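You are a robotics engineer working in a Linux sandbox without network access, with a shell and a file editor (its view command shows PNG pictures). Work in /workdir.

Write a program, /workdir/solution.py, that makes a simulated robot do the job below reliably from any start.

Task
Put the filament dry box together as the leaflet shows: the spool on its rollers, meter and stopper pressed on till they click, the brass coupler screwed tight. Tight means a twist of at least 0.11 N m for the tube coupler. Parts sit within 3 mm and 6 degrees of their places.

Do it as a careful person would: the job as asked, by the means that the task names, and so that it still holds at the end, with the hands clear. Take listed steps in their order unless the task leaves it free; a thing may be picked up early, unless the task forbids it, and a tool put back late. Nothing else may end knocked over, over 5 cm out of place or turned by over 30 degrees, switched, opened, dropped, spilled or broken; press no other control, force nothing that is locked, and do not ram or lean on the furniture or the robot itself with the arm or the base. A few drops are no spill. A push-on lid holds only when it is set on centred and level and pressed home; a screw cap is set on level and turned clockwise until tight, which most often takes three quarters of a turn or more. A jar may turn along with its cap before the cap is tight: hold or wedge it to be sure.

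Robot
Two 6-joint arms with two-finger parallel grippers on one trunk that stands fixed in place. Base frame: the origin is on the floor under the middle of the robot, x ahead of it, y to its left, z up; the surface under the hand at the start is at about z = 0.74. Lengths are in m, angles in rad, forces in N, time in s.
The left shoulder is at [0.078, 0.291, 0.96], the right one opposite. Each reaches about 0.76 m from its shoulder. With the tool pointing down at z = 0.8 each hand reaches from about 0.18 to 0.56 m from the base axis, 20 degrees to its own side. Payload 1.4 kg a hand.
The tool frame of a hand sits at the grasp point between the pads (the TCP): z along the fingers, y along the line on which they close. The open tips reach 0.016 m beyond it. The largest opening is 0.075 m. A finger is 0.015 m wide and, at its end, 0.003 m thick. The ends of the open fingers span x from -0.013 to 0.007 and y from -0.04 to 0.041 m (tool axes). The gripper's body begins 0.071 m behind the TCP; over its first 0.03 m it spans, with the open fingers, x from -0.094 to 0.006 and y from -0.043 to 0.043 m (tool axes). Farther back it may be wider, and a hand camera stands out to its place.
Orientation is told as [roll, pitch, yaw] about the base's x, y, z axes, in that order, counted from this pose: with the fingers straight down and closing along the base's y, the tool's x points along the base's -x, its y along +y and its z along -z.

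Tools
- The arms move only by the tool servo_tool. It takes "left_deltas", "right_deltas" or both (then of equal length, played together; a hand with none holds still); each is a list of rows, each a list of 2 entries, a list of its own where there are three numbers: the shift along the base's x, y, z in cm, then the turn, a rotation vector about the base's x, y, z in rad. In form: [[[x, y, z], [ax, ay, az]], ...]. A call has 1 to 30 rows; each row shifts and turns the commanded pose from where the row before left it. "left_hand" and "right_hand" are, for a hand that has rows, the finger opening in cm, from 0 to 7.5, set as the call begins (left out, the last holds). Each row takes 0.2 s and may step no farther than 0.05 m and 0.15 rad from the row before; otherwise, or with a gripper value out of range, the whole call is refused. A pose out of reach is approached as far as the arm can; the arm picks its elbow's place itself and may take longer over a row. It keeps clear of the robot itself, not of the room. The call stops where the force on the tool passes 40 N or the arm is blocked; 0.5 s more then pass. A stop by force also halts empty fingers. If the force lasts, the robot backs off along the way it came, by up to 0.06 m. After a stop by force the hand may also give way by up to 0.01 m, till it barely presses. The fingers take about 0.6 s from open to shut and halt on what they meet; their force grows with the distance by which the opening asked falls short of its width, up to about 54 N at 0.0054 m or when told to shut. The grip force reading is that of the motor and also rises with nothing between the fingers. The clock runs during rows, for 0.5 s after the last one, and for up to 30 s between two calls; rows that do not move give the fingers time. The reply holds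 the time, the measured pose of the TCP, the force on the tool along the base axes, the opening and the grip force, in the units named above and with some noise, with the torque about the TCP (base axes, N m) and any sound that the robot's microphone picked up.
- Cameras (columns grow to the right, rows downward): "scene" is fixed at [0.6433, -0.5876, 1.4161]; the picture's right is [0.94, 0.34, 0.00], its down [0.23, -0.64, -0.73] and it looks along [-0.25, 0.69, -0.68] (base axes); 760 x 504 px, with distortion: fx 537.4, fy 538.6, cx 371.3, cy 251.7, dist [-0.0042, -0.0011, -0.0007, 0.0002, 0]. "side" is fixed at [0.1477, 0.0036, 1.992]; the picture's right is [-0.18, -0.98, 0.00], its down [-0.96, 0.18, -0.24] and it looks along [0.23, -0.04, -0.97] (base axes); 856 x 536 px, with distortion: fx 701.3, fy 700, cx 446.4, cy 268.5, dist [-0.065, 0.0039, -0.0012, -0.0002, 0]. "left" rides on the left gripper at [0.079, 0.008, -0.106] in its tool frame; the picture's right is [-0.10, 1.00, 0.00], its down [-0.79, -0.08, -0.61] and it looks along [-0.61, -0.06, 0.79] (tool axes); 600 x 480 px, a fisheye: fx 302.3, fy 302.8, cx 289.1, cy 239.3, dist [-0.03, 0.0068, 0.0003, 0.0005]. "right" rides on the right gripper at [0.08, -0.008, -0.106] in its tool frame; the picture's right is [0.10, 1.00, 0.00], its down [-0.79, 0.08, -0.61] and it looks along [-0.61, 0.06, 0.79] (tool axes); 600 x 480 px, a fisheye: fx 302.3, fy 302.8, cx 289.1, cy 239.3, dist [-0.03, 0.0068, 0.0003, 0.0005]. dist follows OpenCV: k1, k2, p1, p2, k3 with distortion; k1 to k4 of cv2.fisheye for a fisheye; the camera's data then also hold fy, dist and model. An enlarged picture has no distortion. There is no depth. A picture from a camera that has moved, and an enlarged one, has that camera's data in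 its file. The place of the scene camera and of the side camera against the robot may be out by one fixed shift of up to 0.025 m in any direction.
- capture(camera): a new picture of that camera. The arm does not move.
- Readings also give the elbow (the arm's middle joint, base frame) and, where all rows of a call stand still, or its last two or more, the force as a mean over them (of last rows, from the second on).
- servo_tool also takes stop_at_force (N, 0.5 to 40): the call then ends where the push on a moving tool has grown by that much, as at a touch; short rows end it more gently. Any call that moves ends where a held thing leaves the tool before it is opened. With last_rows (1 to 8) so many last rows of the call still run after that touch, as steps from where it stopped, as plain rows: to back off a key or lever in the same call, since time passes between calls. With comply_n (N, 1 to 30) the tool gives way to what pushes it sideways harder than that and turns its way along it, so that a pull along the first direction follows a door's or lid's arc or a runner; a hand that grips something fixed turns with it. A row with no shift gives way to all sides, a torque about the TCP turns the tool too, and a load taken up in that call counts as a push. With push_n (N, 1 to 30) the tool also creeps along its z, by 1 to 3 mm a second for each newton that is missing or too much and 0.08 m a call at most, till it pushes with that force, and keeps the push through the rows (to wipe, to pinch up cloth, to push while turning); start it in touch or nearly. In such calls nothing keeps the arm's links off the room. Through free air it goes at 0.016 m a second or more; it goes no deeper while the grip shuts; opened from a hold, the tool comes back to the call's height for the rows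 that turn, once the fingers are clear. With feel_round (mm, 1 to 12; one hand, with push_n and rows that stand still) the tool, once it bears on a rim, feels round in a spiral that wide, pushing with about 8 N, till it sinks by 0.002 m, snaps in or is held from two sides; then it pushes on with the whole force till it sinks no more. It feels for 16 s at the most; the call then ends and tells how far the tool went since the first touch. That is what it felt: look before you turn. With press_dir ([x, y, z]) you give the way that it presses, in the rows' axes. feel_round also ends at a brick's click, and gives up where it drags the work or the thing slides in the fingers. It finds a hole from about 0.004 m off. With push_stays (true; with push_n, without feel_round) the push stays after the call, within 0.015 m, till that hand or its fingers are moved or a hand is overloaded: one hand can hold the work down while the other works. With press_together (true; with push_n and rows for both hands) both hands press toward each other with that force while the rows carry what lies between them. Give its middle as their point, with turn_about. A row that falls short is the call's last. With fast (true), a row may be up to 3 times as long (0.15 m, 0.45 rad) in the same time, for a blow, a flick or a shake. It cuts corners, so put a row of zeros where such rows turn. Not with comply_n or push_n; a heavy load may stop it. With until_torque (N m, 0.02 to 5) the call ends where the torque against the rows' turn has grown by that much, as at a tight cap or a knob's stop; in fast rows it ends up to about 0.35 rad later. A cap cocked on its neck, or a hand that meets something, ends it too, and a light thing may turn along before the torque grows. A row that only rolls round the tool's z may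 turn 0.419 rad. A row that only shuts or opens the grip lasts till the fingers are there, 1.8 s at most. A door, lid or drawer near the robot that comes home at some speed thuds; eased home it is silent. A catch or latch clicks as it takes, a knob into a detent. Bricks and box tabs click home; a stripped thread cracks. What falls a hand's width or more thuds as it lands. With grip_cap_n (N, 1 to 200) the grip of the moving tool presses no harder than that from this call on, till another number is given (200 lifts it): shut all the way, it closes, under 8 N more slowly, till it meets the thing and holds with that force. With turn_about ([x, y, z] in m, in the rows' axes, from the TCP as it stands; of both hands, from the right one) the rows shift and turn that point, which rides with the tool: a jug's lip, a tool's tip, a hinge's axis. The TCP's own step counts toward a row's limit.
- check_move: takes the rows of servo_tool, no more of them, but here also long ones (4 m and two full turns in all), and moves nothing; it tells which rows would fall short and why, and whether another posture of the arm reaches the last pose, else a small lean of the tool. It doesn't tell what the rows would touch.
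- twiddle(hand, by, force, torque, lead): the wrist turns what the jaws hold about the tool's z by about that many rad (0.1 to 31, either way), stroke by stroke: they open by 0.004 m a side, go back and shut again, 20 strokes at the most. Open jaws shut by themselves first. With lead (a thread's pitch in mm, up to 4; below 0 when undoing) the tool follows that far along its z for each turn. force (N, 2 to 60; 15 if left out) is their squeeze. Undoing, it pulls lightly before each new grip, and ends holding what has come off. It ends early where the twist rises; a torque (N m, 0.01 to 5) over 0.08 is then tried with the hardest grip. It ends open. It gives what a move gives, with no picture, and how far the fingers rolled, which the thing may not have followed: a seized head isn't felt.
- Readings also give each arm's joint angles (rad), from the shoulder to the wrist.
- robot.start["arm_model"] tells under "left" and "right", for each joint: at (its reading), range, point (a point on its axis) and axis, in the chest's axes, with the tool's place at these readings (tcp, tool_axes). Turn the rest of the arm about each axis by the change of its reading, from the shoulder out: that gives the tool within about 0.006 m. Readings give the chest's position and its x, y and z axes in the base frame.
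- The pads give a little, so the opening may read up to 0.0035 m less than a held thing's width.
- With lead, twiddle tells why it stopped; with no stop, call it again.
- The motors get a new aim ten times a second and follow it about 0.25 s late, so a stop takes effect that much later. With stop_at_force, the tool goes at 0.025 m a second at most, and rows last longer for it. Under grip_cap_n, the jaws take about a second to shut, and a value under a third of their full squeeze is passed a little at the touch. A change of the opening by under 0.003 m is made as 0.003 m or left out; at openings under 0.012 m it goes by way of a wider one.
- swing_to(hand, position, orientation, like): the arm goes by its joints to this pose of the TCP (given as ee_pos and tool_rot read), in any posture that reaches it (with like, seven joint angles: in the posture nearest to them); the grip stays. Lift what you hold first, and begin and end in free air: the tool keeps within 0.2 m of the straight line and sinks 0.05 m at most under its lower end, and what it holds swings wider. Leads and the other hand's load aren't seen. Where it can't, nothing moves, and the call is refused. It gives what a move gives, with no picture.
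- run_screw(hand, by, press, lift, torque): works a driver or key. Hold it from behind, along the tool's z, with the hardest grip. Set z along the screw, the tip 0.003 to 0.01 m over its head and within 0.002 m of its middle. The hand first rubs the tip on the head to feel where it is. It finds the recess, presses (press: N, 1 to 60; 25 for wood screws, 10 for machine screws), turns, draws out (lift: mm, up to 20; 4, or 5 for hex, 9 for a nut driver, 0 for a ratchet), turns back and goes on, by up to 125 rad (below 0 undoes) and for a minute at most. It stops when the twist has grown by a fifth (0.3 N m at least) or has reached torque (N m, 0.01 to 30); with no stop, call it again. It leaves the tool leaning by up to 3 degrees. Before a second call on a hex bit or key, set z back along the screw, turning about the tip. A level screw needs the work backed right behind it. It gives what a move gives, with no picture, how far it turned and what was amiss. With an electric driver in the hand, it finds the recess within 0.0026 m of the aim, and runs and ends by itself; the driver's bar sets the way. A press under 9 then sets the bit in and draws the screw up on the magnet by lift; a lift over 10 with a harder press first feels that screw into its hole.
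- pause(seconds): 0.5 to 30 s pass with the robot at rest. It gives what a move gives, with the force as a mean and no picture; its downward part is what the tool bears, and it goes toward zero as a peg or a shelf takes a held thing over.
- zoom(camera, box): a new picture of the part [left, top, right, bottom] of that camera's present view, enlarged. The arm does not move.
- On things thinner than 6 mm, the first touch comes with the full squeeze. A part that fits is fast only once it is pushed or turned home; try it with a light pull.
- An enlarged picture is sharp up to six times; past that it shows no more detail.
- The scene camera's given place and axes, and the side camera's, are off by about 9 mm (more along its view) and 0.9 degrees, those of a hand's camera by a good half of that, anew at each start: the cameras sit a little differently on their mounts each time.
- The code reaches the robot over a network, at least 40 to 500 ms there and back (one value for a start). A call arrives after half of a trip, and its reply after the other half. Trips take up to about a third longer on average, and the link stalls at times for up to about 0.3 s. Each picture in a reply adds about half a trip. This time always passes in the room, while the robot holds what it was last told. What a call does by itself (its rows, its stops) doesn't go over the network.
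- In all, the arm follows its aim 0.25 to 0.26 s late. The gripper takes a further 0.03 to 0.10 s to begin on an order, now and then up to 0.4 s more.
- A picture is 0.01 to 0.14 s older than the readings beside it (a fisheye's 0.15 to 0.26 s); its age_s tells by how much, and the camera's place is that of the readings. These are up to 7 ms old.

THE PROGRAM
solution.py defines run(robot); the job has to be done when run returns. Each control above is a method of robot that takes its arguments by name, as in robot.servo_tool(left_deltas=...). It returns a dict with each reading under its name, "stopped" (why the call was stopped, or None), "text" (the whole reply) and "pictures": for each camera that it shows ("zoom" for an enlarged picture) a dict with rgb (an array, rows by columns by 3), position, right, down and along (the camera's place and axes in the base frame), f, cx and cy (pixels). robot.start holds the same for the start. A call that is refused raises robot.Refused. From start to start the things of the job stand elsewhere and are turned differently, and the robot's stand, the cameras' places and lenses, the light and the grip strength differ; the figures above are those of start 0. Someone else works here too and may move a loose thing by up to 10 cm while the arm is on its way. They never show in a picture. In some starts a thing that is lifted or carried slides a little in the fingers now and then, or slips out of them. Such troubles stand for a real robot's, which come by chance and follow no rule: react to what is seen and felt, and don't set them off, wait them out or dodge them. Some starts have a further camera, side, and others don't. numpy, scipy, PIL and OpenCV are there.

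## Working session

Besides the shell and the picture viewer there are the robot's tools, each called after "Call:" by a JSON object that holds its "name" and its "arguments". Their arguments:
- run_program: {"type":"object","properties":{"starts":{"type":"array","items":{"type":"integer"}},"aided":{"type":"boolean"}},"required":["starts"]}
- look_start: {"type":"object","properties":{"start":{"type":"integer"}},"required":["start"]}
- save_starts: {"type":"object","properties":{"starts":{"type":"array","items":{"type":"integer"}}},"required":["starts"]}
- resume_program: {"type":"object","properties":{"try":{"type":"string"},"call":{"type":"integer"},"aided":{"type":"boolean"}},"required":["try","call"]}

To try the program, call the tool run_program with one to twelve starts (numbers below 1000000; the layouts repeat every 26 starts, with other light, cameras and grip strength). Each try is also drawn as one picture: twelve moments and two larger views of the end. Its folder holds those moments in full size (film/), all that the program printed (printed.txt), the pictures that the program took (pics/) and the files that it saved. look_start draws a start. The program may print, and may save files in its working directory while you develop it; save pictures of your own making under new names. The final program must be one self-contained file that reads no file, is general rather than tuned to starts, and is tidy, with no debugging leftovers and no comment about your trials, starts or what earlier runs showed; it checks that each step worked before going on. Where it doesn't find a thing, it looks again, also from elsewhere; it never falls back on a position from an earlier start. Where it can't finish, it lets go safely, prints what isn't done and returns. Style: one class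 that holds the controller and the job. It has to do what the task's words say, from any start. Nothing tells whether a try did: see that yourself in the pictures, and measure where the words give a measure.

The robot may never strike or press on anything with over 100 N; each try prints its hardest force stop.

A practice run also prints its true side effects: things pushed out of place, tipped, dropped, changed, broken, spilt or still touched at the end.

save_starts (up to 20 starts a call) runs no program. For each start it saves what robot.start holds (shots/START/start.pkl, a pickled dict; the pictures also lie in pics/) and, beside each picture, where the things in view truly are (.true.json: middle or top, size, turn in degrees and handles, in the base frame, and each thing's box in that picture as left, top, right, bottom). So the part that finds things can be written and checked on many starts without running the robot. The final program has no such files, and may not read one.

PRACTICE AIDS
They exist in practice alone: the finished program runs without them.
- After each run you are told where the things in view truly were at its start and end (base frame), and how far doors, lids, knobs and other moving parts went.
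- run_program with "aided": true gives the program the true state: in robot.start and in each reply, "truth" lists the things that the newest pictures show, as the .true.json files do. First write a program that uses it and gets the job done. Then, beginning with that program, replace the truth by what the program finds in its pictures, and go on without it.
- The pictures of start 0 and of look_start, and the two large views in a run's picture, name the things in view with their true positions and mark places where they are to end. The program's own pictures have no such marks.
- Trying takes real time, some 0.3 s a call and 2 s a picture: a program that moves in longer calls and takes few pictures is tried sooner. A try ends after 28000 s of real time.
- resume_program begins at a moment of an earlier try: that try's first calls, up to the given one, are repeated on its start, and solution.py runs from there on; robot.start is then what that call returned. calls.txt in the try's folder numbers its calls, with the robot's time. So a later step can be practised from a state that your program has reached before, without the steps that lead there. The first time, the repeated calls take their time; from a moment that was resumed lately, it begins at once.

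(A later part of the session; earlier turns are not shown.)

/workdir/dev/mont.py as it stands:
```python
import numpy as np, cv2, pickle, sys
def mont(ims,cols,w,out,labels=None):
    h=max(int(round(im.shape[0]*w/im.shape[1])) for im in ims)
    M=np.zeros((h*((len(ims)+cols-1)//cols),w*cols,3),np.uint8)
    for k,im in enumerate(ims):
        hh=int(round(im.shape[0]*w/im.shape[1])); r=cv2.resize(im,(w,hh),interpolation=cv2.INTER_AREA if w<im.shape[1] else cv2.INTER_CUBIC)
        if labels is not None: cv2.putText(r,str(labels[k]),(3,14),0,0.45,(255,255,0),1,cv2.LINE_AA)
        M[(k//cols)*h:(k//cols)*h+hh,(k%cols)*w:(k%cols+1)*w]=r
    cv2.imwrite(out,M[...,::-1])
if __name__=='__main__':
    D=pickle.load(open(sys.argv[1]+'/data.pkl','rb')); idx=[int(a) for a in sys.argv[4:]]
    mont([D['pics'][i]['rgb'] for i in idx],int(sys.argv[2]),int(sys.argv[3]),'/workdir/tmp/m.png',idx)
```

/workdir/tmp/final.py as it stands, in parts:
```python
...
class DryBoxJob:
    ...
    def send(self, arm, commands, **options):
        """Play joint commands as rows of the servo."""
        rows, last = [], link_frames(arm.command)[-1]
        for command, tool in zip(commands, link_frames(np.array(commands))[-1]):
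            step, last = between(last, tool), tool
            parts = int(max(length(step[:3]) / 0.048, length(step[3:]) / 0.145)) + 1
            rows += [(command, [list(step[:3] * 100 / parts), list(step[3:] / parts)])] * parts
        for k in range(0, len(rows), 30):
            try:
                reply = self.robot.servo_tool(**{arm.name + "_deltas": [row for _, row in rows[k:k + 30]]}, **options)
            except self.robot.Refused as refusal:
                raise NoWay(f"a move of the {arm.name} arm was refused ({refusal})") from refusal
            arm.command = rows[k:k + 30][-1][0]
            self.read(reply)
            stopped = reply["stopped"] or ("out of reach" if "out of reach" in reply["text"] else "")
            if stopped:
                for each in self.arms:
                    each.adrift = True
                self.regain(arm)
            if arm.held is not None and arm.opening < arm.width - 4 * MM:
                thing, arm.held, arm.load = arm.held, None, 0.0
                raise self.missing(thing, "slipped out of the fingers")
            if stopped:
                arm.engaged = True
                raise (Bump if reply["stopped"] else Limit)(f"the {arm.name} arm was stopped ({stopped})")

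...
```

Call:
{"name": "run_program", "arguments": {"starts": [128,129,130,131,132,133,134,135,136,137,138,139]}}

```text
start 128: the program ran to its end; ended at 1210 s after 712 calls; force stops 0; side effects: none; picture: runs/045_start128/film.png
truly, at the start (base frame, m): roller base middle [0.486, -0.096, 0.76], turned -89.0 degrees; spool roller middle [0.349, -0.378, 0.754], turned -11.0 degrees; desiccant cartridge middle [0.583, -0.194, 0.775], turned -86.0 degrees; spool roller middle [0.456, -0.325, 0.756], turned 98.0 degrees; desiccant cartridge middle [0.378, -0.149, 0.775], turned 7.0 degrees; sample spool middle [0.538, -0.295, 0.809], turned -89.0 degrees; clear hood middle [0.515, 0.112, 0.829], turned 160.0 degrees; humidity meter middle [0.594, -0.077, 0.754], turned -94.0 degrees; outlet stopper middle [0.361, 0.102, 0.754], turned -73.0 degrees; tube coupler middle [0.293, 0.119, 0.752], turned 135.0 degrees; blue t-shirt middle [0.488, -0.599, 0.777], its own corners (two of the hem, then the upper outer ends) [[0.464, -0.628, 0.745], [0.475, -0.569, 0.745], [0.458, -0.51, 0.745], [0.534, -0.645, 0.745]], the middle of its top edge [0.502, -0.572, 0.804], 19% lying open; roller rest middle [0.382, -0.292, 0.752], turned -89.0 degrees; shirt basket middle [0.48, -0.59, 0.77], turned -90.0 degrees; dry box kit board middle [0.456, -0.096, 0.743], turned -89.0 degrees; folded blue t-shirt middle [0.455, 0.345, 0.771], turned -89.0 degrees; folded blue t-shirt middle [0.465, 0.35, 0.75], turned -91.0 degrees
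truly, at the end (base frame, m): roller base middle [0.496, -0.094, 0.76], turned -93.0 degrees; spool roller middle [0.494, -0.131, 0.768], turned -93.0 degrees; desiccant cartridge middle [0.501, -0.017, 0.783], turned -93.0 degrees; spool roller middle [0.499, -0.058, 0.768], turned 87.0 degrees; desiccant cartridge middle [0.493, -0.173, 0.783], turned -93.0 degrees; sample spool middle [0.495, -0.094, 0.825], turned -93.0 degrees; clear hood middle [0.496, -0.094, 0.837], turned 86.0 degrees; humidity meter middle [0.492, -0.156, 0.905], turned 87.0 degrees; outlet stopper middle [0.521, -0.049, 0.905], turned -46.0 degrees; tube coupler middle [0.485, -0.017, 0.906], turned -18.0 degrees; blue t-shirt middle [0.488, -0.599, 0.777], its own corners (two of the hem, then the upper outer ends) [[0.464, -0.628, 0.745], [0.475, -0.569, 0.745], [0.458, -0.51, 0.745], [0.534, -0.645, 0.745]], the middle of its top edge [0.502, -0.572, 0.804], 19% lying open; folded blue t-shirt middle [0.455, 0.345, 0.771], turned -89.0 degrees; shirt basket middle [0.48, -0.59, 0.77], turned -90.0 degrees; roller rest middle [0.384, -0.292, 0.752], turned -89.0 degrees; folded blue t-shirt middle [0.465, 0.35, 0.75], turned -91.0 degrees; spool cradle middle [0.54, -0.295, 0.753], turned -89.0 degrees
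The dry box is put together.

start 129: the program ran to its end; ended at 1353 s after 725 calls; force stops 0; side effects: none; picture: runs/045_start129/film.png
truly, at the start (base frame, m): roller base middle [0.492, -0.097, 0.76], turned -89.0 degrees; spool roller middle [0.433, -0.422, 0.75], turned 39.0 degrees; desiccant cartridge middle [0.597, 0.002, 0.775], turned 78.0 degrees; spool roller middle [0.349, -0.38, 0.754], turned -167.0 degrees; desiccant cartridge middle [0.579, -0.158, 0.775], turned 13.0 degrees; sample spool middle [0.544, -0.297, 0.809], turned -89.0 degrees; clear hood middle [0.485, 0.108, 0.829], turned 1.0 degrees; humidity meter middle [0.3, -0.26, 0.752], turned 30.0 degrees; outlet stopper middle [0.325, 0.16, 0.754], turned 155.0 degrees; tube coupler middle [0.393, -0.205, 0.755], turned 168.0 degrees; roller rest middle [0.388, -0.293, 0.752], turned -89.0 degrees; dry box kit board middle [0.462, -0.098, 0.743], turned -89.0 degrees; spool cradle middle [0.544, -0.297, 0.753], turned -89.0 degrees; folded blue t-shirt middle [0.455, 0.345, 0.771], turned -89.0 degrees; folded blue t-shirt middle [0.465, 0.35, 0.75], turned -91.0 degrees
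truly, at the end (base frame, m): roller base middle [0.495, -0.096, 0.76], turned -90.0 degrees; spool roller middle [0.496, -0.06, 0.768], turned 90.0 degrees; desiccant cartridge middle [0.496, -0.018, 0.783], turned 90.0 degrees; spool roller middle [0.496, -0.133, 0.768], turned -90.0 degrees; desiccant cartridge middle [0.495, -0.174, 0.783], turned 90.0 degrees; sample spool middle [0.496, -0.096, 0.825], turned 90.0 degrees; clear hood middle [0.496, -0.096, 0.837], turned -90.0 degrees; humidity meter middle [0.496, -0.034, 0.905], turned -90.0 degrees; outlet stopper middle [0.474, -0.142, 0.905], turned 53.0 degrees; tube coupler middle [0.512, -0.172, 0.906], turned 28.0 degrees; blue t-shirt middle [0.488, -0.599, 0.777], its own corners (two of the hem, then the upper outer ends) [[0.464, -0.628, 0.745], [0.475, -0.569, 0.745], [0.458, -0.51, 0.745], [0.534, -0.645, 0.745]], the middle of its top edge [0.502, -0.572, 0.804], 19% lying open; roller rest middle [0.389, -0.293, 0.752], turned -89.0 degrees; shirt basket middle [0.48, -0.59, 0.77], turned -90.0 degrees; folded blue t-shirt middle [0.455, 0.345, 0.771], turned -89.0 degrees; folded blue t-shirt middle [0.465, 0.35, 0.75], turned -91.0 degrees; spool cradle middle [0.545, -0.297, 0.753], turned -90.0 degrees
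The dry box is put together.

start 130: the program ran to its end; ended at 1537 s after 777 calls; force stops 0; side effects: none; picture: runs/045_start130/film.png
truly, at the start (base frame, m): roller base middle [0.49, -0.05, 0.76], turned -90.0 degrees; spool roller middle [0.379, -0.318, 0.756], turned -105.0 degrees; desiccant cartridge middle [0.601, -0.12, 0.775], turned -166.0 degrees; spool roller middle [0.384, -0.276, 0.759], turned -90.0 degrees; desiccant cartridge middle [0.413, 0.071, 0.775], turned -9.0 degrees; sample spool middle [0.54, -0.25, 0.809], turned -90.0 degrees; clear hood middle [0.485, 0.155, 0.829], turned 0.0 degrees; humidity meter middle [0.297, -0.262, 0.752], turned -25.0 degrees; outlet stopper middle [0.583, -0.058, 0.754], turned 7.0 degrees; tube coupler middle [0.363, -0.029, 0.755], turned -176.0 degrees; roller rest middle [0.384, -0.245, 0.752], turned -90.0 degrees; dry box kit board middle [0.46, -0.05, 0.743], turned -90.0 degrees; spool cradle middle [0.54, -0.25, 0.753], turned -90.0 degrees; folded blue t-shirt middle [0.455, 0.395, 0.771], turned -89.0 degrees; folded blue t-shirt middle [0.465, 0.4, 0.75], turned -91.0 degrees
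truly, at the end (base frame, m): roller base middle [0.492, -0.052, 0.76], turned -91.0 degrees; spool roller middle [0.491, -0.089, 0.768], turned -91.0 degrees; desiccant cartridge middle [0.493, 0.026, 0.783], turned -91.0 degrees; spool roller middle [0.494, -0.016, 0.768], turned -91.0 degrees; desiccant cartridge middle [0.491, -0.13, 0.783], turned -92.0 degrees; sample spool middle [0.492, -0.052, 0.825], turned 89.0 degrees; clear hood middle [0.492, -0.053, 0.837], turned 88.0 degrees; humidity meter middle [0.49, -0.115, 0.905], turned 88.0 degrees; outlet stopper middle [0.516, -0.008, 0.905], turned -163.0 degrees; tube coupler middle [0.479, 0.024, 0.906], turned 92.0 degrees; folded blue t-shirt middle [0.455, 0.395, 0.771], turned -89.0 degrees; blue t-shirt middle [0.488, -0.549, 0.777], its own corners (two of the hem, then the upper outer ends) [[0.464, -0.578, 0.745], [0.475, -0.519, 0.745], [0.458, -0.46, 0.745], [0.534, -0.595, 0.745]], the middle of its top edge [0.502, -0.522, 0.804], 19% lying open; shirt basket middle [0.48, -0.54, 0.77], turned -90.0 degrees; folded blue t-shirt middle [0.465, 0.4, 0.75], turned -91.0 degrees; roller rest middle [0.384, -0.246, 0.752], turned -90.0 degrees; spool cradle middle [0.54, -0.251, 0.753], turned -90.0 degrees
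The dry box is put together.

start 131: the program ran to its end; ended at 1380 s after 745 calls; force stops 0; side effects: none; picture: runs/045_start131/film.png
truly, at the start (base frame, m): roller base middle [0.443, 0.008, 0.76], turned -89.0 degrees; spool roller middle [0.35, -0.192, 0.758], turned 84.0 degrees; desiccant cartridge middle [0.535, -0.031, 0.775], turned -39.0 degrees; spool roller middle [0.363, -0.267, 0.756], turned -100.0 degrees; desiccant cartridge middle [0.218, -0.053, 0.751], turned 44.0 degrees; sample spool middle [0.451, -0.317, 0.8], turned 51.0 degrees; clear hood middle [0.464, 0.2, 0.829], turned -4.0 degrees; humidity meter middle [0.283, 0.122, 0.754], turned -3.0 degrees; outlet stopper middle [0.53, 0.104, 0.754], turned -149.0 degrees; tube coupler middle [0.292, 0.018, 0.755], turned -153.0 degrees; roller rest middle [0.34, -0.189, 0.752], turned -90.0 degrees; dry box kit board middle [0.413, 0.008, 0.743], turned -89.0 degrees; spool cradle middle [0.497, -0.182, 0.753], turned -89.0 degrees; folded blue t-shirt middle [0.405, 0.445, 0.771], turned -89.0 degrees; folded blue t-shirt middle [0.415, 0.449, 0.75], turned -91.0 degrees
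truly, at the end (base frame, m): roller base middle [0.443, 0.007, 0.76], turned -93.0 degrees; spool roller middle [0.446, 0.043, 0.768], turned 87.0 degrees; desiccant cartridge middle [0.44, -0.071, 0.783], turned -93.0 degrees; spool roller middle [0.442, -0.03, 0.768], turned -93.0 degrees; desiccant cartridge middle [0.448, 0.084, 0.783], turned -93.0 degrees; sample spool middle [0.445, 0.007, 0.825], turned 87.0 degrees; clear hood middle [0.443, 0.006, 0.837], turned 86.0 degrees; humidity meter middle [0.439, -0.056, 0.905], turned 84.0 degrees; outlet stopper middle [0.468, 0.051, 0.905], turned -160.0 degrees; tube coupler middle [0.432, 0.083, 0.906], turned 132.0 degrees; folded blue t-shirt middle [0.405, 0.445, 0.771], turned -89.0 degrees; folded blue t-shirt middle [0.415, 0.449, 0.75], turned -91.0 degrees; blue t-shirt middle [0.437, -0.502, 0.777], its own corners (two of the hem, then the upper outer ends) [[0.414, -0.531, 0.745], [0.424, -0.472, 0.745], [0.408, -0.412, 0.745], [0.483, -0.547, 0.745]], the middle of its top edge [0.451, -0.475, 0.804], 19% lying open; shirt basket middle [0.43, -0.493, 0.77], turned -90.0 degrees; roller rest middle [0.34, -0.198, 0.752], turned -90.0 degrees
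Trying again: the hood is not where it was.
The dry box is put together.

start 132: the program ran to its end; ended at 1380 s after 736 calls; force stops 0; side effects: none; picture: runs/045_start132/film.png
truly, at the start (base frame, m): roller base middle [0.49, 0.0, 0.76], turned -90.0 degrees; spool roller middle [0.435, -0.288, 0.754], turned -63.0 degrees; desiccant cartridge middle [0.605, -0.006, 0.775], turned 165.0 degrees; spool roller middle [0.385, -0.176, 0.759], turned -172.0 degrees; desiccant cartridge middle [0.293, -0.129, 0.773], turned -120.0 degrees; sample spool middle [0.54, -0.2, 0.809], turned -90.0 degrees; clear hood middle [0.375, 0.259, 0.828], turned 4.0 degrees; humidity meter middle [0.327, 0.027, 0.754], turned 113.0 degrees; outlet stopper middle [0.54, 0.278, 0.754], turned 123.0 degrees; tube coupler middle [0.32, 0.088, 0.755], turned 81.0 degrees; roller rest middle [0.384, -0.195, 0.752], turned -90.0 degrees; folded blue t-shirt middle [0.455, 0.445, 0.771], turned -89.0 degrees; dry box kit board middle [0.46, 0.0, 0.743], turned -90.0 degrees; folded blue t-shirt middle [0.465, 0.45, 0.75], turned -91.0 degrees; spool cradle middle [0.54, -0.2, 0.753], turned -90.0 degrees
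truly, at the end (base frame, m): roller base middle [0.491, -0.003, 0.76], turned -92.0 degrees; spool roller middle [0.489, -0.039, 0.768], turned -92.0 degrees; desiccant cartridge middle [0.489, -0.08, 0.783], turned 88.0 degrees; spool roller middle [0.493, 0.034, 0.768], turned 88.0 degrees; desiccant cartridge middle [0.494, 0.075, 0.783], turned -93.0 degrees; sample spool middle [0.492, -0.003, 0.825], turned 88.0 degrees; clear hood middle [0.491, -0.002, 0.837], turned 88.0 degrees; humidity meter middle [0.488, -0.064, 0.905], turned 88.0 degrees; outlet stopper middle [0.515, 0.043, 0.905], turned 142.0 degrees; tube coupler middle [0.478, 0.075, 0.906], turned 82.0 degrees; folded blue t-shirt middle [0.455, 0.445, 0.771], turned -89.0 degrees; blue t-shirt middle [0.488, -0.499, 0.777], its own corners (two of the hem, then the upper outer ends) [[0.464, -0.528, 0.745], [0.475, -0.469, 0.745], [0.458, -0.41, 0.745], [0.534, -0.545, 0.745]], the middle of its top edge [0.502, -0.472, 0.804], 19% lying open; folded blue t-shirt middle [0.465, 0.45, 0.75], turned -91.0 degrees; shirt basket middle [0.48, -0.49, 0.77], turned -90.0 degrees; roller rest middle [0.386, -0.189, 0.752], turned -89.0 degrees
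The dry box is put together.

start 133: the program ran to its end; ended at 1701 s after 887 calls; force stops 1, the hardest at 40 N; side effects: none; picture: runs/045_start133/film.png
truly, at the start (base frame, m): roller base middle [0.506, 0.067, 0.76], turned 177.0 degrees; spool roller middle [0.375, -0.303, 0.753], turned -50.0 degrees; desiccant cartridge middle [0.431, -0.1, 0.775], turned 130.0 degrees; spool roller middle [0.352, -0.219, 0.758], turned 92.0 degrees; desiccant cartridge middle [0.363, 0.095, 0.775], turned -130.0 degrees; sample spool middle [0.441, -0.322, 0.791], turned 136.0 degrees; clear hood middle [0.474, 0.208, 0.829], turned -1.0 degrees; humidity meter middle [0.552, -0.052, 0.754], turned -154.0 degrees; outlet stopper middle [0.309, 0.048, 0.754], turned -5.0 degrees; tube coupler middle [0.397, 0.3, 0.752], turned 12.0 degrees; roller rest middle [0.369, -0.191, 0.752], turned -91.0 degrees; dry box kit board middle [0.447, 0.003, 0.743], turned -91.0 degrees; spool cradle middle [0.525, -0.197, 0.753], turned -91.0 degrees; folded blue t-shirt middle [0.455, 0.445, 0.771], turned -89.0 degrees; folded blue t-shirt middle [0.465, 0.45, 0.75], turned -91.0 degrees
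truly, at the end (base frame, m): roller base middle [0.508, 0.065, 0.76], turned 178.0 degrees; spool roller middle [0.544, 0.064, 0.768], turned 178.0 degrees; desiccant cartridge middle [0.43, 0.068, 0.783], turned -2.0 degrees; spool roller middle [0.472, 0.067, 0.768], turned 178.0 degrees; desiccant cartridge middle [0.585, 0.062, 0.783], turned 178.0 degrees; sample spool middle [0.508, 0.066, 0.825], turned 178.0 degrees; clear hood middle [0.508, 0.065, 0.837], turned 177.0 degrees; humidity meter middle [0.57, 0.062, 0.905], turned 179.0 degrees; outlet stopper middle [0.463, 0.089, 0.905], turned -145.0 degrees; tube coupler middle [0.431, 0.053, 0.906], turned 149.0 degrees; folded blue t-shirt middle [0.455, 0.445, 0.771], turned -89.0 degrees; folded blue t-shirt middle [0.465, 0.45, 0.75], turned -91.0 degrees; blue t-shirt middle [0.487, -0.502, 0.777], its own corners (two of the hem, then the upper outer ends) [[0.464, -0.531, 0.745], [0.474, -0.472, 0.745], [0.458, -0.412, 0.745], [0.534, -0.547, 0.745]], the middle of its top edge [0.501, -0.475, 0.804], 19% lying open; shirt basket middle [0.48, -0.492, 0.77], turned -90.0 degrees; roller rest middle [0.369, -0.191, 0.752], turned -91.0 degrees
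Trying again: the roller 2 is not where it was.
Trying again: the right arm was stopped (stopped in row 1 (right hand): the force on the tool passed its limit at 40 N (the readings are from after the stop); the commanded pose is now the measured one).
Trying again: the meter is not where it was.
The dry box is put together.

start 134: the program ran to its end; ended at 1206 s after 716 calls; force stops 0; side effects: none; picture: runs/045_start134/film.png
truly, at the start (base frame, m): roller base middle [0.486, 0.018, 0.76], turned -88.0 degrees; spool roller middle [0.472, -0.156, 0.756], turned -2.0 degrees; desiccant cartridge middle [0.583, -0.022, 0.775], turned -13.0 degrees; spool roller middle [0.445, -0.277, 0.753], turned 67.0 degrees; desiccant cartridge middle [0.33, 0.023, 0.775], turned -37.0 degrees; sample spool middle [0.542, -0.181, 0.809], turned -88.0 degrees; clear hood middle [0.475, 0.222, 0.829], turned 2.0 degrees; humidity meter middle [0.322, 0.285, 0.754], turned 134.0 degrees; outlet stopper middle [0.314, 0.134, 0.754], turned -88.0 degrees; tube coupler middle [0.385, 0.116, 0.755], turned 35.0 degrees; roller rest middle [0.386, -0.181, 0.752], turned -88.0 degrees; dry box kit board middle [0.456, 0.017, 0.743], turned -88.0 degrees; spool cradle middle [0.542, -0.181, 0.753], turned -88.0 degrees; folded blue t-shirt middle [0.455, 0.445, 0.771], turned -89.0 degrees; folded blue t-shirt middle [0.465, 0.449, 0.75], turned -91.0 degrees
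truly, at the end (base frame, m): roller base middle [0.486, 0.016, 0.76], turned -89.0 degrees; spool roller middle [0.487, 0.052, 0.768], turned -89.0 degrees; desiccant cartridge middle [0.488, -0.063, 0.783], turned -89.0 degrees; spool roller middle [0.488, -0.021, 0.768], turned 91.0 degrees; desiccant cartridge middle [0.486, 0.094, 0.783], turned -89.0 degrees; sample spool middle [0.488, 0.016, 0.825], turned 91.0 degrees; clear hood middle [0.486, 0.016, 0.837], turned 90.0 degrees; humidity meter middle [0.486, -0.046, 0.905], turned 90.0 degrees; outlet stopper middle [0.508, 0.062, 0.905], turned -41.0 degrees; tube coupler middle [0.469, 0.092, 0.906], turned 36.0 degrees; folded blue t-shirt middle [0.455, 0.445, 0.771], turned -89.0 degrees; folded blue t-shirt middle [0.465, 0.449, 0.75], turned -91.0 degrees; blue t-shirt middle [0.488, -0.499, 0.777], its own corners (two of the hem, then the upper outer ends) [[0.464, -0.528, 0.745], [0.475, -0.469, 0.745], [0.458, -0.41, 0.745], [0.534, -0.545, 0.745]], the middle of its top edge [0.502, -0.472, 0.804], 19% lying open; shirt basket middle [0.48, -0.49, 0.77], turned -90.0 degrees; roller rest middle [0.386, -0.181, 0.752], turned -88.0 degrees
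The dry box is put together.

start 135: the program ran to its end; ended at 1643 s after 903 calls; force stops 0; side effects: none; picture: runs/045_start135/film.png
truly, at the start (base frame, m): roller base middle [0.456, 0.033, 0.76], turned 12.0 degrees; spool roller middle [0.299, -0.294, 0.754], turned 42.0 degrees; desiccant cartridge middle [0.311, -0.078, 0.775], turned -109.0 degrees; spool roller middle [0.334, -0.226, 0.759], turned -88.0 degrees; desiccant cartridge middle [0.523, -0.09, 0.775], turned 101.0 degrees; sample spool middle [0.439, -0.247, 0.806], turned 125.0 degrees; clear hood middle [0.417, 0.233, 0.829], turned -19.0 degrees; humidity meter middle [0.282, 0.007, 0.754], turned 152.0 degrees; outlet stopper middle [0.282, 0.263, 0.754], turned -129.0 degrees; tube coupler middle [0.365, 0.121, 0.755], turned 14.0 degrees; roller rest middle [0.333, -0.195, 0.752], turned -88.0 degrees; dry box kit board middle [0.401, 0.003, 0.743], turned -88.0 degrees; spool cradle middle [0.489, -0.194, 0.753], turned -88.0 degrees; folded blue t-shirt middle [0.405, 0.445, 0.771], turned -89.0 degrees; folded blue t-shirt middle [0.415, 0.45, 0.75], turned -91.0 degrees
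truly, at the end (base frame, m): roller base middle [0.456, 0.028, 0.76], turned 13.0 degrees; spool roller middle [0.421, 0.021, 0.768], turned -167.0 degrees; desiccant cartridge middle [0.381, 0.01, 0.783], turned -167.0 degrees; spool roller middle [0.492, 0.037, 0.768], turned 13.0 degrees; desiccant cartridge middle [0.532, 0.045, 0.783], turned -167.0 degrees; sample spool middle [0.456, 0.028, 0.825], turned -167.0 degrees; clear hood middle [0.456, 0.027, 0.837], turned -168.0 degrees; humidity meter middle [0.516, 0.04, 0.905], turned -168.0 degrees; outlet stopper middle [0.406, 0.039, 0.905], turned -58.0 degrees; tube coupler middle [0.385, -0.005, 0.906], turned 173.0 degrees; folded blue t-shirt middle [0.405, 0.445, 0.771], turned -89.0 degrees; folded blue t-shirt middle [0.415, 0.45, 0.75], turned -91.0 degrees; blue t-shirt middle [0.438, -0.499, 0.777], its own corners (two of the hem, then the upper outer ends) [[0.414, -0.528, 0.745], [0.425, -0.469, 0.745], [0.408, -0.41, 0.745], [0.484, -0.545, 0.745]], the middle of its top edge [0.452, -0.472, 0.804], 19% lying open; shirt basket middle [0.43, -0.49, 0.77], turned -90.0 degrees; roller rest middle [0.332, -0.196, 0.752], turned -88.0 degrees
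The dry box is put together.

start 136: the program ran to its end; ended at 1302 s after 772 calls; force stops 0; side effects: none; picture: runs/045_start136/film.png
truly, at the start (base frame, m): roller base middle [0.456, -0.152, 0.76], turned -90.0 degrees; spool roller middle [0.344, -0.408, 0.758], turned 137.0 degrees; desiccant cartridge middle [0.296, -0.207, 0.775], turned 45.0 degrees; spool roller middle [0.417, -0.322, 0.756], turned -177.0 degrees; desiccant cartridge middle [0.332, -0.092, 0.775], turned -51.0 degrees; sample spool middle [0.4, -0.476, 0.792], turned 140.0 degrees; clear hood middle [0.422, 0.07, 0.829], turned 137.0 degrees; humidity meter middle [0.54, -0.088, 0.754], turned 79.0 degrees; outlet stopper middle [0.29, 0.089, 0.754], turned -50.0 degrees; tube coupler middle [0.278, 0.024, 0.755], turned -177.0 degrees; roller rest middle [0.349, -0.347, 0.752], turned -90.0 degrees; folded blue t-shirt middle [0.405, 0.295, 0.771], turned -89.0 degrees; dry box kit board middle [0.426, -0.152, 0.743], turned -90.0 degrees; folded blue t-shirt middle [0.415, 0.3, 0.75], turned -91.0 degrees; spool cradle middle [0.505, -0.352, 0.753], turned -90.0 degrees; dry box leaflet middle [0.714, -0.042, 0.873], turned -97.0 degrees
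truly, at the end (base frame, m): roller base middle [0.457, -0.155, 0.76], turned -91.0 degrees; spool roller middle [0.459, -0.119, 0.768], turned 89.0 degrees; desiccant cartridge middle [0.46, -0.077, 0.783], turned -92.0 degrees; spool roller middle [0.457, -0.192, 0.768], turned -91.0 degrees; desiccant cartridge middle [0.456, -0.233, 0.783], turned -93.0 degrees; sample spool middle [0.457, -0.155, 0.825], turned -91.0 degrees; clear hood middle [0.457, -0.156, 0.837], turned 88.0 degrees; humidity meter middle [0.455, -0.218, 0.905], turned 89.0 degrees; outlet stopper middle [0.48, -0.111, 0.905], turned -132.0 degrees; tube coupler middle [0.443, -0.08, 0.906], turned -29.0 degrees; roller rest middle [0.35, -0.347, 0.752], turned -90.0 degrees; blue t-shirt middle [0.437, -0.651, 0.777], its own corners (two of the hem, then the upper outer ends) [[0.414, -0.68, 0.745], [0.424, -0.621, 0.745], [0.408, -0.562, 0.745], [0.484, -0.696, 0.745]], the middle of its top edge [0.451, -0.624, 0.804], 19% lying open; shirt basket middle [0.429, -0.642, 0.77], turned -90.0 degrees; folded blue t-shirt middle [0.405, 0.295, 0.771], turned -89.0 degrees; folded blue t-shirt middle [0.415, 0.3, 0.75], turned -91.0 degrees; spool cradle middle [0.506, -0.353, 0.753], turned -90.0 degrees
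The dry box is put together.

start 137: the program ran to its end; ended at 1818 s after 797 calls; force stops 0; side effects: none; picture: runs/045_start137/film.png
truly, at the start (base frame, m): roller base middle [0.485, 0.049, 0.76], turned -88.0 degrees; spool roller middle [0.453, -0.257, 0.754], turned -7.0 degrees; desiccant cartridge middle [0.335, 0.003, 0.775], turned 109.0 degrees; spool roller middle [0.344, -0.143, 0.758], turned -99.0 degrees; desiccant cartridge middle [0.388, -0.059, 0.775], turned -153.0 degrees; sample spool middle [0.544, -0.284, 0.794], turned 176.0 degrees; clear hood middle [0.499, 0.233, 0.829], turned 178.0 degrees; humidity meter middle [0.351, 0.25, 0.754], turned 110.0 degrees; outlet stopper middle [0.564, -0.068, 0.754], turned -88.0 degrees; tube coupler middle [0.574, 0.093, 0.755], turned -131.0 degrees; roller rest middle [0.387, -0.15, 0.752], turned -88.0 degrees; dry box kit board middle [0.455, 0.048, 0.743], turned -88.0 degrees; spool cradle middle [0.543, -0.149, 0.753], turned -88.0 degrees; blue t-shirt middle [0.487, -0.454, 0.776], its own corners (two of the hem, then the upper outer ends) [[0.463, -0.482, 0.745], [0.474, -0.423, 0.745], [0.459, -0.363, 0.745], [0.533, -0.499, 0.745]], the middle of its top edge [0.502, -0.427, 0.803], 19% lying open; shirt basket middle [0.48, -0.444, 0.77], turned -90.0 degrees; folded blue t-shirt middle [0.455, 0.495, 0.771], turned -89.0 degrees
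truly, at the end (base frame, m): roller base middle [0.484, 0.044, 0.76], turned -90.0 degrees; spool roller middle [0.485, 0.008, 0.768], turned 90.0 degrees; desiccant cartridge middle [0.485, 0.122, 0.783], turned 90.0 degrees; spool roller middle [0.484, 0.081, 0.768], turned -90.0 degrees; desiccant cartridge middle [0.484, -0.033, 0.783], turned -90.0 degrees; sample spool middle [0.483, 0.044, 0.825], turned -90.0 degrees; clear hood middle [0.484, 0.045, 0.837], turned 90.0 degrees; humidity meter middle [0.484, -0.017, 0.905], turned 90.0 degrees; outlet stopper middle [0.506, 0.091, 0.905], turned -146.0 degrees; tube coupler middle [0.469, 0.121, 0.906], turned 61.0 degrees; folded blue t-shirt middle [0.455, 0.495, 0.771], turned -89.0 degrees; folded blue t-shirt middle [0.465, 0.5, 0.75], turned -91.0 degrees; blue t-shirt middle [0.488, -0.454, 0.776], its own corners (two of the hem, then the upper outer ends) [[0.463, -0.482, 0.745], [0.475, -0.423, 0.745], [0.459, -0.364, 0.745], [0.533, -0.5, 0.745]], the middle of its top edge [0.502, -0.427, 0.803], 19% lying open; shirt basket middle [0.48, -0.445, 0.77], turned -91.0 degrees; roller rest middle [0.387, -0.151, 0.752], turned -88.0 degrees
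Trying again: the cartridge 1 slipped out of the fingers.
Trying again: the cartridge 1 slipped out of the fingers.
The dry box is put together.

start 138: the program ran to its end; ended at 1431 s after 771 calls; force stops 0; side effects: none; picture: runs/045_start138/film.png
truly, at the start (base frame, m): roller base middle [0.385, -0.045, 0.76], turned -88.0 degrees; spool roller middle [0.343, -0.349, 0.753], turned -151.0 degrees; desiccant cartridge middle [0.474, -0.018, 0.775], turned -100.0 degrees; spool roller middle [0.278, -0.387, 0.751], turned 101.0 degrees; desiccant cartridge middle [0.537, -0.189, 0.762], turned 172.0 degrees; sample spool middle [0.433, -0.364, 0.8], turned -79.0 degrees; clear hood middle [0.352, 0.199, 0.829], turned -175.0 degrees; humidity meter middle [0.195, -0.172, 0.752], turned -43.0 degrees; outlet stopper middle [0.184, 0.027, 0.748], turned 101.0 degrees; tube coupler middle [0.219, 0.211, 0.755], turned -39.0 degrees; dry box kit board middle [0.355, -0.046, 0.743], turned -88.0 degrees; blue t-shirt middle [0.388, -0.552, 0.776], its own corners (two of the hem, then the upper outer ends) [[0.364, -0.58, 0.745], [0.375, -0.521, 0.745], [0.359, -0.462, 0.745], [0.434, -0.598, 0.745]], the middle of its top edge [0.402, -0.526, 0.804], 19% lying open; shirt basket middle [0.38, -0.543, 0.77], turned -90.0 degrees; folded blue t-shirt middle [0.355, 0.395, 0.771], turned -89.0 degrees; roller rest middle [0.284, -0.243, 0.752], turned -88.0 degrees; folded blue t-shirt middle [0.365, 0.399, 0.75], turned -91.0 degrees
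truly, at the end (base frame, m): roller base middle [0.384, -0.051, 0.76], turned -89.0 degrees; spool roller middle [0.385, -0.015, 0.768], turned -89.0 degrees; desiccant cartridge middle [0.386, -0.128, 0.783], turned -89.0 degrees; spool roller middle [0.386, -0.087, 0.768], turned 91.0 degrees; desiccant cartridge middle [0.384, 0.027, 0.783], turned -89.0 degrees; sample spool middle [0.384, -0.051, 0.825], turned 91.0 degrees; clear hood middle [0.384, -0.052, 0.837], turned -90.0 degrees; humidity meter middle [0.384, 0.01, 0.905], turned -87.0 degrees; outlet stopper middle [0.363, -0.098, 0.905], turned 172.0 degrees; tube coupler middle [0.401, -0.128, 0.906], turned -89.0 degrees; folded blue t-shirt middle [0.355, 0.395, 0.771], turned -89.0 degrees; blue t-shirt middle [0.388, -0.552, 0.777], its own corners (two of the hem, then the upper outer ends) [[0.364, -0.58, 0.745], [0.375, -0.521, 0.745], [0.359, -0.462, 0.745], [0.434, -0.598, 0.745]], the middle of its top edge [0.402, -0.526, 0.804], 19% lying open; shirt basket middle [0.38, -0.543, 0.77], turned -90.0 degrees; folded blue t-shirt middle [0.365, 0.399, 0.75], turned -91.0 degrees; roller rest middle [0.284, -0.244, 0.752], turned -88.0 degrees; spool cradle middle [0.44, -0.245, 0.753], turned -88.0 degrees
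The dry box is put together.

start 139: the program ran to its end; ended at 1515 s after 808 calls; force stops 0; side effects: none; picture: runs/045_start139/film.png
truly, at the start (base frame, m): roller base middle [0.563, 0.04, 0.76], turned -93.0 degrees; spool roller middle [0.434, -0.166, 0.759], turned -90.0 degrees; desiccant cartridge middle [0.655, -0.076, 0.775], turned -87.0 degrees; spool roller middle [0.435, -0.318, 0.75], turned 161.0 degrees; desiccant cartridge middle [0.423, -0.117, 0.775], turned -75.0 degrees; sample spool middle [0.58, -0.335, 0.795], turned -163.0 degrees; clear hood middle [0.52, 0.221, 0.829], turned -10.0 degrees; humidity meter middle [0.381, 0.063, 0.754], turned 11.0 degrees; outlet stopper middle [0.365, -0.018, 0.754], turned 46.0 degrees; tube coupler middle [0.365, 0.158, 0.755], turned 85.0 degrees; blue t-shirt middle [0.538, -0.501, 0.776], its own corners (two of the hem, then the upper outer ends) [[0.514, -0.53, 0.745], [0.525, -0.471, 0.745], [0.509, -0.411, 0.745], [0.584, -0.547, 0.745]], the middle of its top edge [0.552, -0.475, 0.804], 19% lying open; shirt basket middle [0.53, -0.492, 0.77], turned -90.0 degrees; dry box kit board middle [0.51, 0.0, 0.743], turned -90.0 degrees; roller rest middle [0.434, -0.195, 0.752], turned -90.0 degrees; folded blue t-shirt middle [0.505, 0.446, 0.771], turned -89.0 degrees; folded blue t-shirt middle [0.515, 0.45, 0.75], turned -91.0 degrees
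truly, at the end (base frame, m): roller base middle [0.565, 0.037, 0.76], turned -94.0 degrees; spool roller middle [0.567, 0.073, 0.768], turned -94.0 degrees; desiccant cartridge middle [0.57, 0.114, 0.783], turned -94.0 degrees; spool roller middle [0.563, 0.0, 0.768], turned 86.0 degrees; desiccant cartridge middle [0.56, -0.041, 0.783], turned -94.0 degrees; sample spool middle [0.566, 0.037, 0.825], turned 86.0 degrees; clear hood middle [0.565, 0.037, 0.837], turned 86.0 degrees; humidity meter middle [0.56, -0.025, 0.905], turned 86.0 degrees; outlet stopper middle [0.59, 0.081, 0.905], turned 72.0 degrees; tube coupler middle [0.554, 0.114, 0.906], turned 87.0 degrees; folded blue t-shirt middle [0.505, 0.446, 0.771], turned -89.0 degrees; folded blue t-shirt middle [0.515, 0.45, 0.75], turned -91.0 degrees; blue t-shirt middle [0.538, -0.502, 0.776], its own corners (two of the hem, then the upper outer ends) [[0.514, -0.53, 0.745], [0.525, -0.471, 0.745], [0.509, -0.412, 0.745], [0.584, -0.547, 0.745]], the middle of its top edge [0.552, -0.475, 0.804], 19% lying open; shirt basket middle [0.531, -0.492, 0.77], turned -90.0 degrees; roller rest middle [0.434, -0.196, 0.752], turned -90.0 degrees
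The dry box is put together.
```

```bash
cd /workdir; ls runs/045_start133; grep -n -i -E "stop|swing" runs/045_start133/calls.txt | head; cat runs/045_start133/printed.txt; grep -n swing runs/045_start137/calls.txt; ls runs/045_start133/pics | wc -l
```

```text
calls.txt
film
film.png
pics
printed.txt
solution.py
110:110 284.7 s swing_to
190:190 412.1 s swing_to
831:831 1606.4 s swing_to
Trying again: the roller 2 is not where it was.
Trying again: the right arm was stopped (stopped in row 1 (right hand): the force on the tool passed its limit at 40 N (the readings are from after the stop); the commanded pose is now the measured one).
Trying again: the meter is not where it was.
The dry box is put together.
165:165 431.8 s swing_to
171:171 448.2 s swing_to
191:191 497.9 s swing_to
202:202 530.6 s swing_to
548
```

View /workdir/runs/045_start133/film.png

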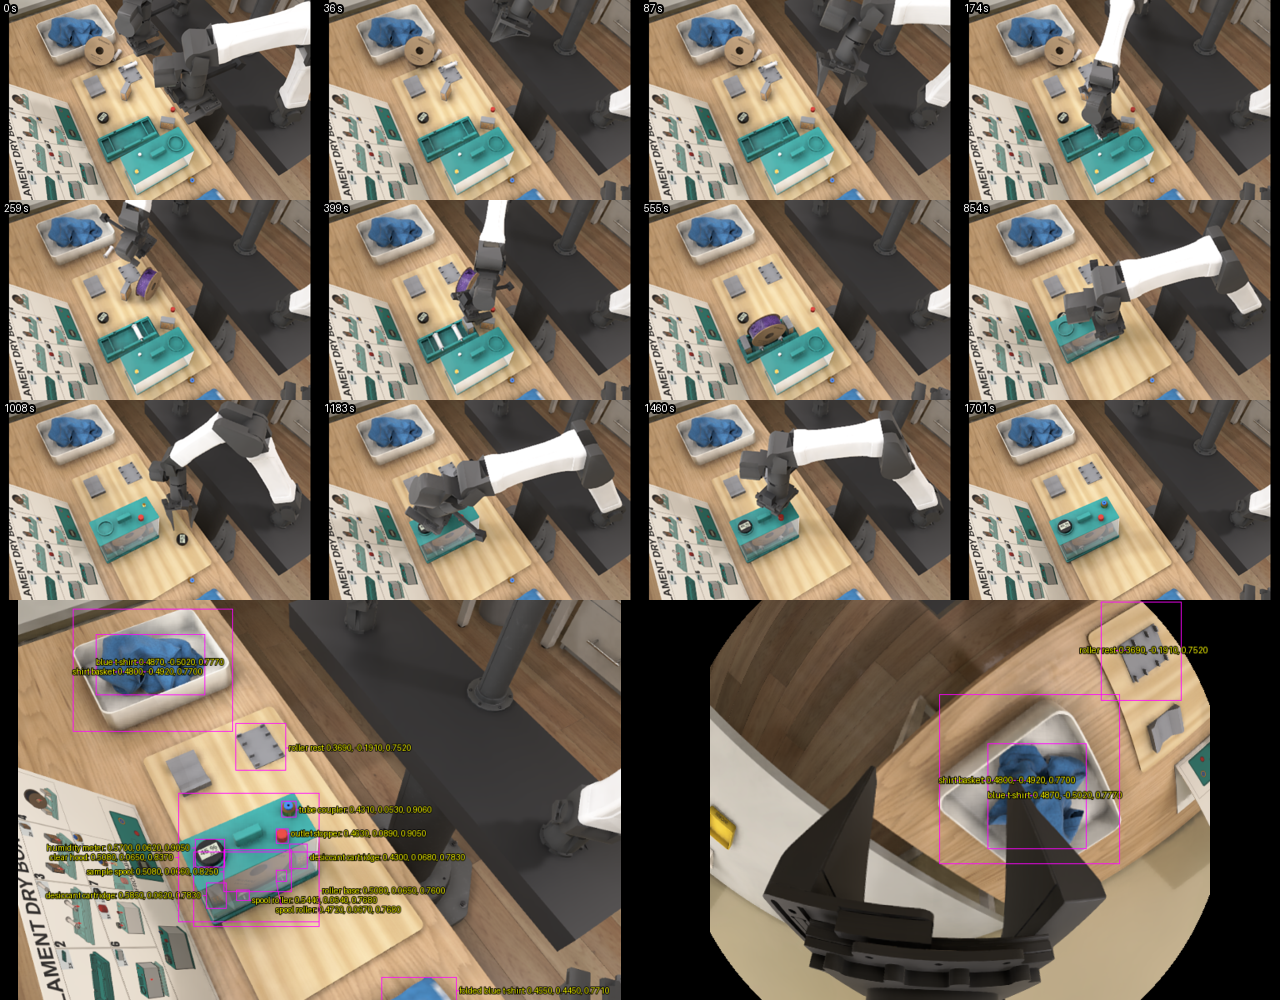

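```bash
cd /workdir; sed -n 78,122p runs/045_start133/calls.txt | paste -sd'|' | sed 's/ s / /g; s/servo_tool/sv/g'; cat dev/pm.py; awk '$4=="zoom"||$4=="capture"{n++; if($1>=75&&$1<=122) printf "%d:%d ",$1,n}' runs/045_start133/calls.txt; ls runs/045_start133/pics | sed -n 1,12p
```

```text
78 222.4 sv|79 222.5 zoom|80 225.9 sv|81 227.5 sv|82 229.2 sv|83 230.2 sv|84 231.5 sv|85 234.2 sv|86 234.3 zoom|87 244.6 sv|88 244.7 zoom|89 250.0 sv|90 250.2 capture|91 252.6 sv|92 252.8 capture|93 256.4 sv|94 256.8 capture|95 259.2 sv|96 259.4 capture|97 268.4 sv|98 268.6 zoom|99 270.4 sv|100 271.7 sv|101 272.9 sv|102 274.8 sv|103 274.9 zoom|104 276.4 sv|105 277.6 sv|106 278.9 sv|107 280.2 sv|108 281.5 sv|109 283.6 sv|110 284.7 swing_to|111 285.7 sv|112 286.8 sv|113 289.4 sv|114 296.4 sv|115 296.5 zoom|116 298.3 sv|117 299.5 sv|118 300.8 sv|119 302.7 sv|120 302.8 zoom|121 304.3 sv|122 305.5 sv
"""montage of a run's own pictures: pm.py folder first last [cols w] [zoom]"""
import sys,glob,os; sys.path.insert(0,'/workdir/dev')
from mont import mont
import cv2
a,b=map(int,sys.argv[2:4]); F=[f for f in sorted(glob.glob(sys.argv[1]+'/pics/*.png'),key=lambda f:int(os.path.basename(f).split('_')[0])) if a<=int(os.path.basename(f).split('_')[0])<=b and (len(sys.argv)<7 or sys.argv[6] in f)]
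mont([cv2.imread(f)[...,::-1] for f in F],int(sys.argv[4]),int(sys.argv[5]),'/workdir/tmp/m.png',[os.path.basename(f)[:-4] for f in F])
76:35 79:36 86:37 88:38 90:39 92:40 94:41 96:42 98:43 103:44 115:45 120:46 000_left.json
000_left.png
000_right.json
000_right.png
000_scene.json
000_scene.png
000_side.json
000_side.png
003_right.json
003_right.png
005_zoom.json
005_zoom.png
```

```bash
cd /workdir; python dev/pm.py runs/045_start133 86 121 4 330
```

```text
(no output)
```

View /workdir/tmp/m.png

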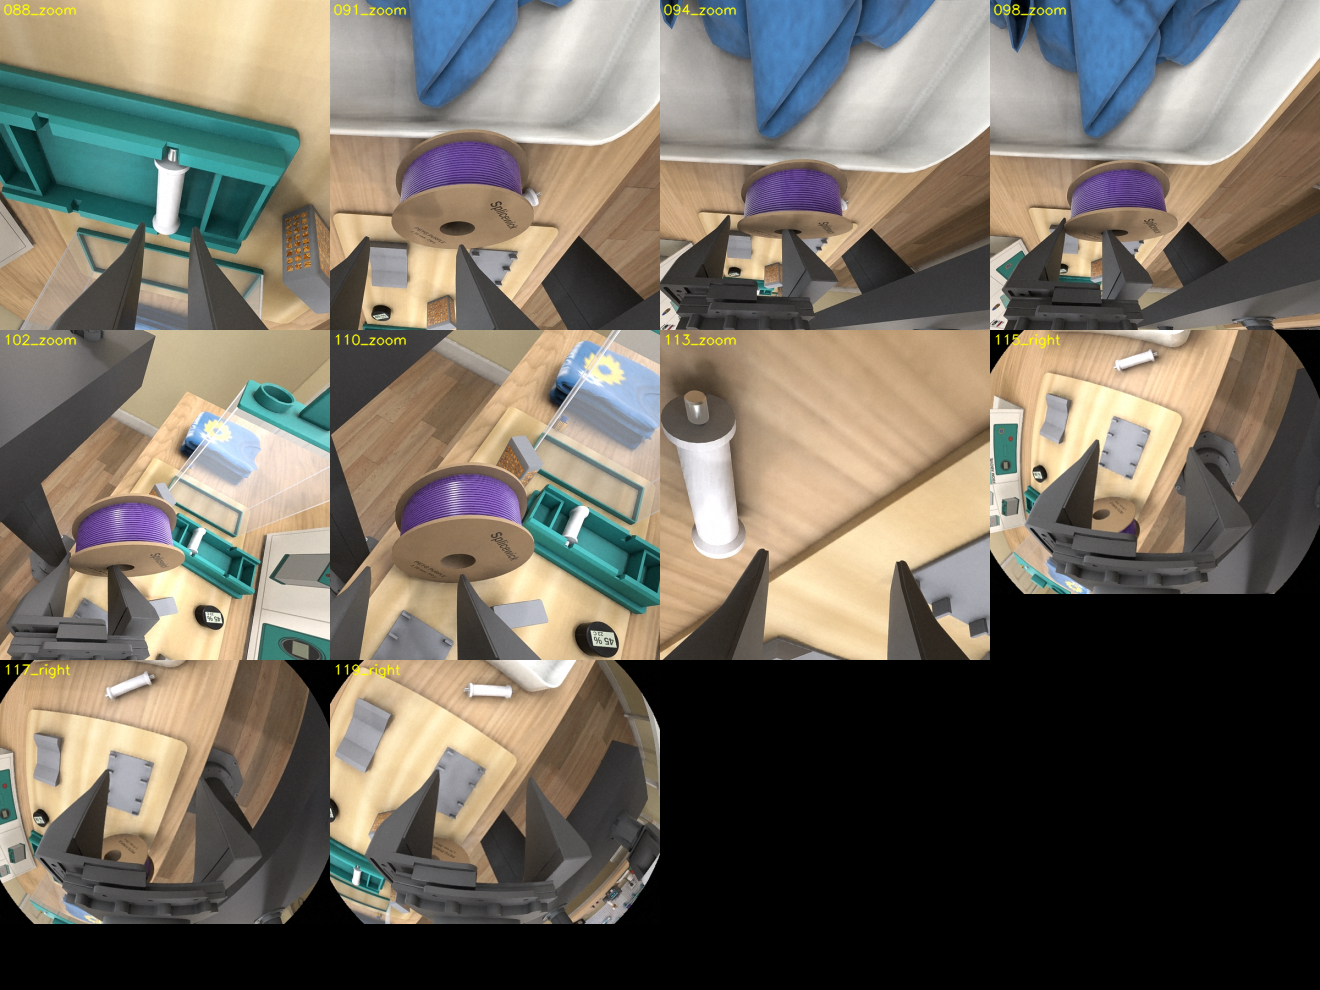

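```bash
cd /workdir; python dev/pm.py runs/045_start133 122 152 4 330
```

```text
(no output)
```

View /workdir/tmp/m.png

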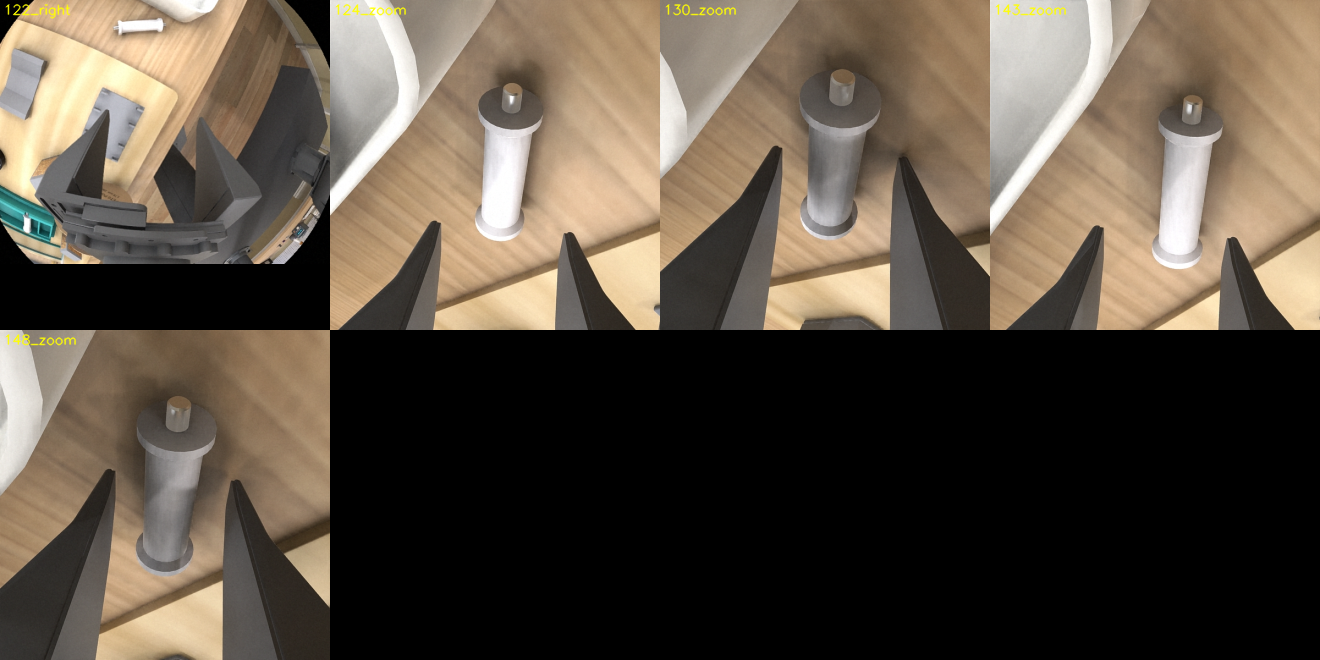

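```bash
cd /workdir; cat > solution.py <<'E'
def run(robot):
    def show(r): print([l for l in r['text'].split('\n') if l.startswith(('right','stopped'))], [t for t in r.get('truth') or [] if 'roller' in t['name'] and 'spool' in t['name']])
    show(robot.start)
    robot.capture(camera='scene'); show(robot.capture(camera='side'))
    r=robot.servo_tool(right_deltas=[[[0,0,0],[0,0,0]]],right_hand=0,grip_cap_n=20); show(r)
E
```

```text
(no output)
```

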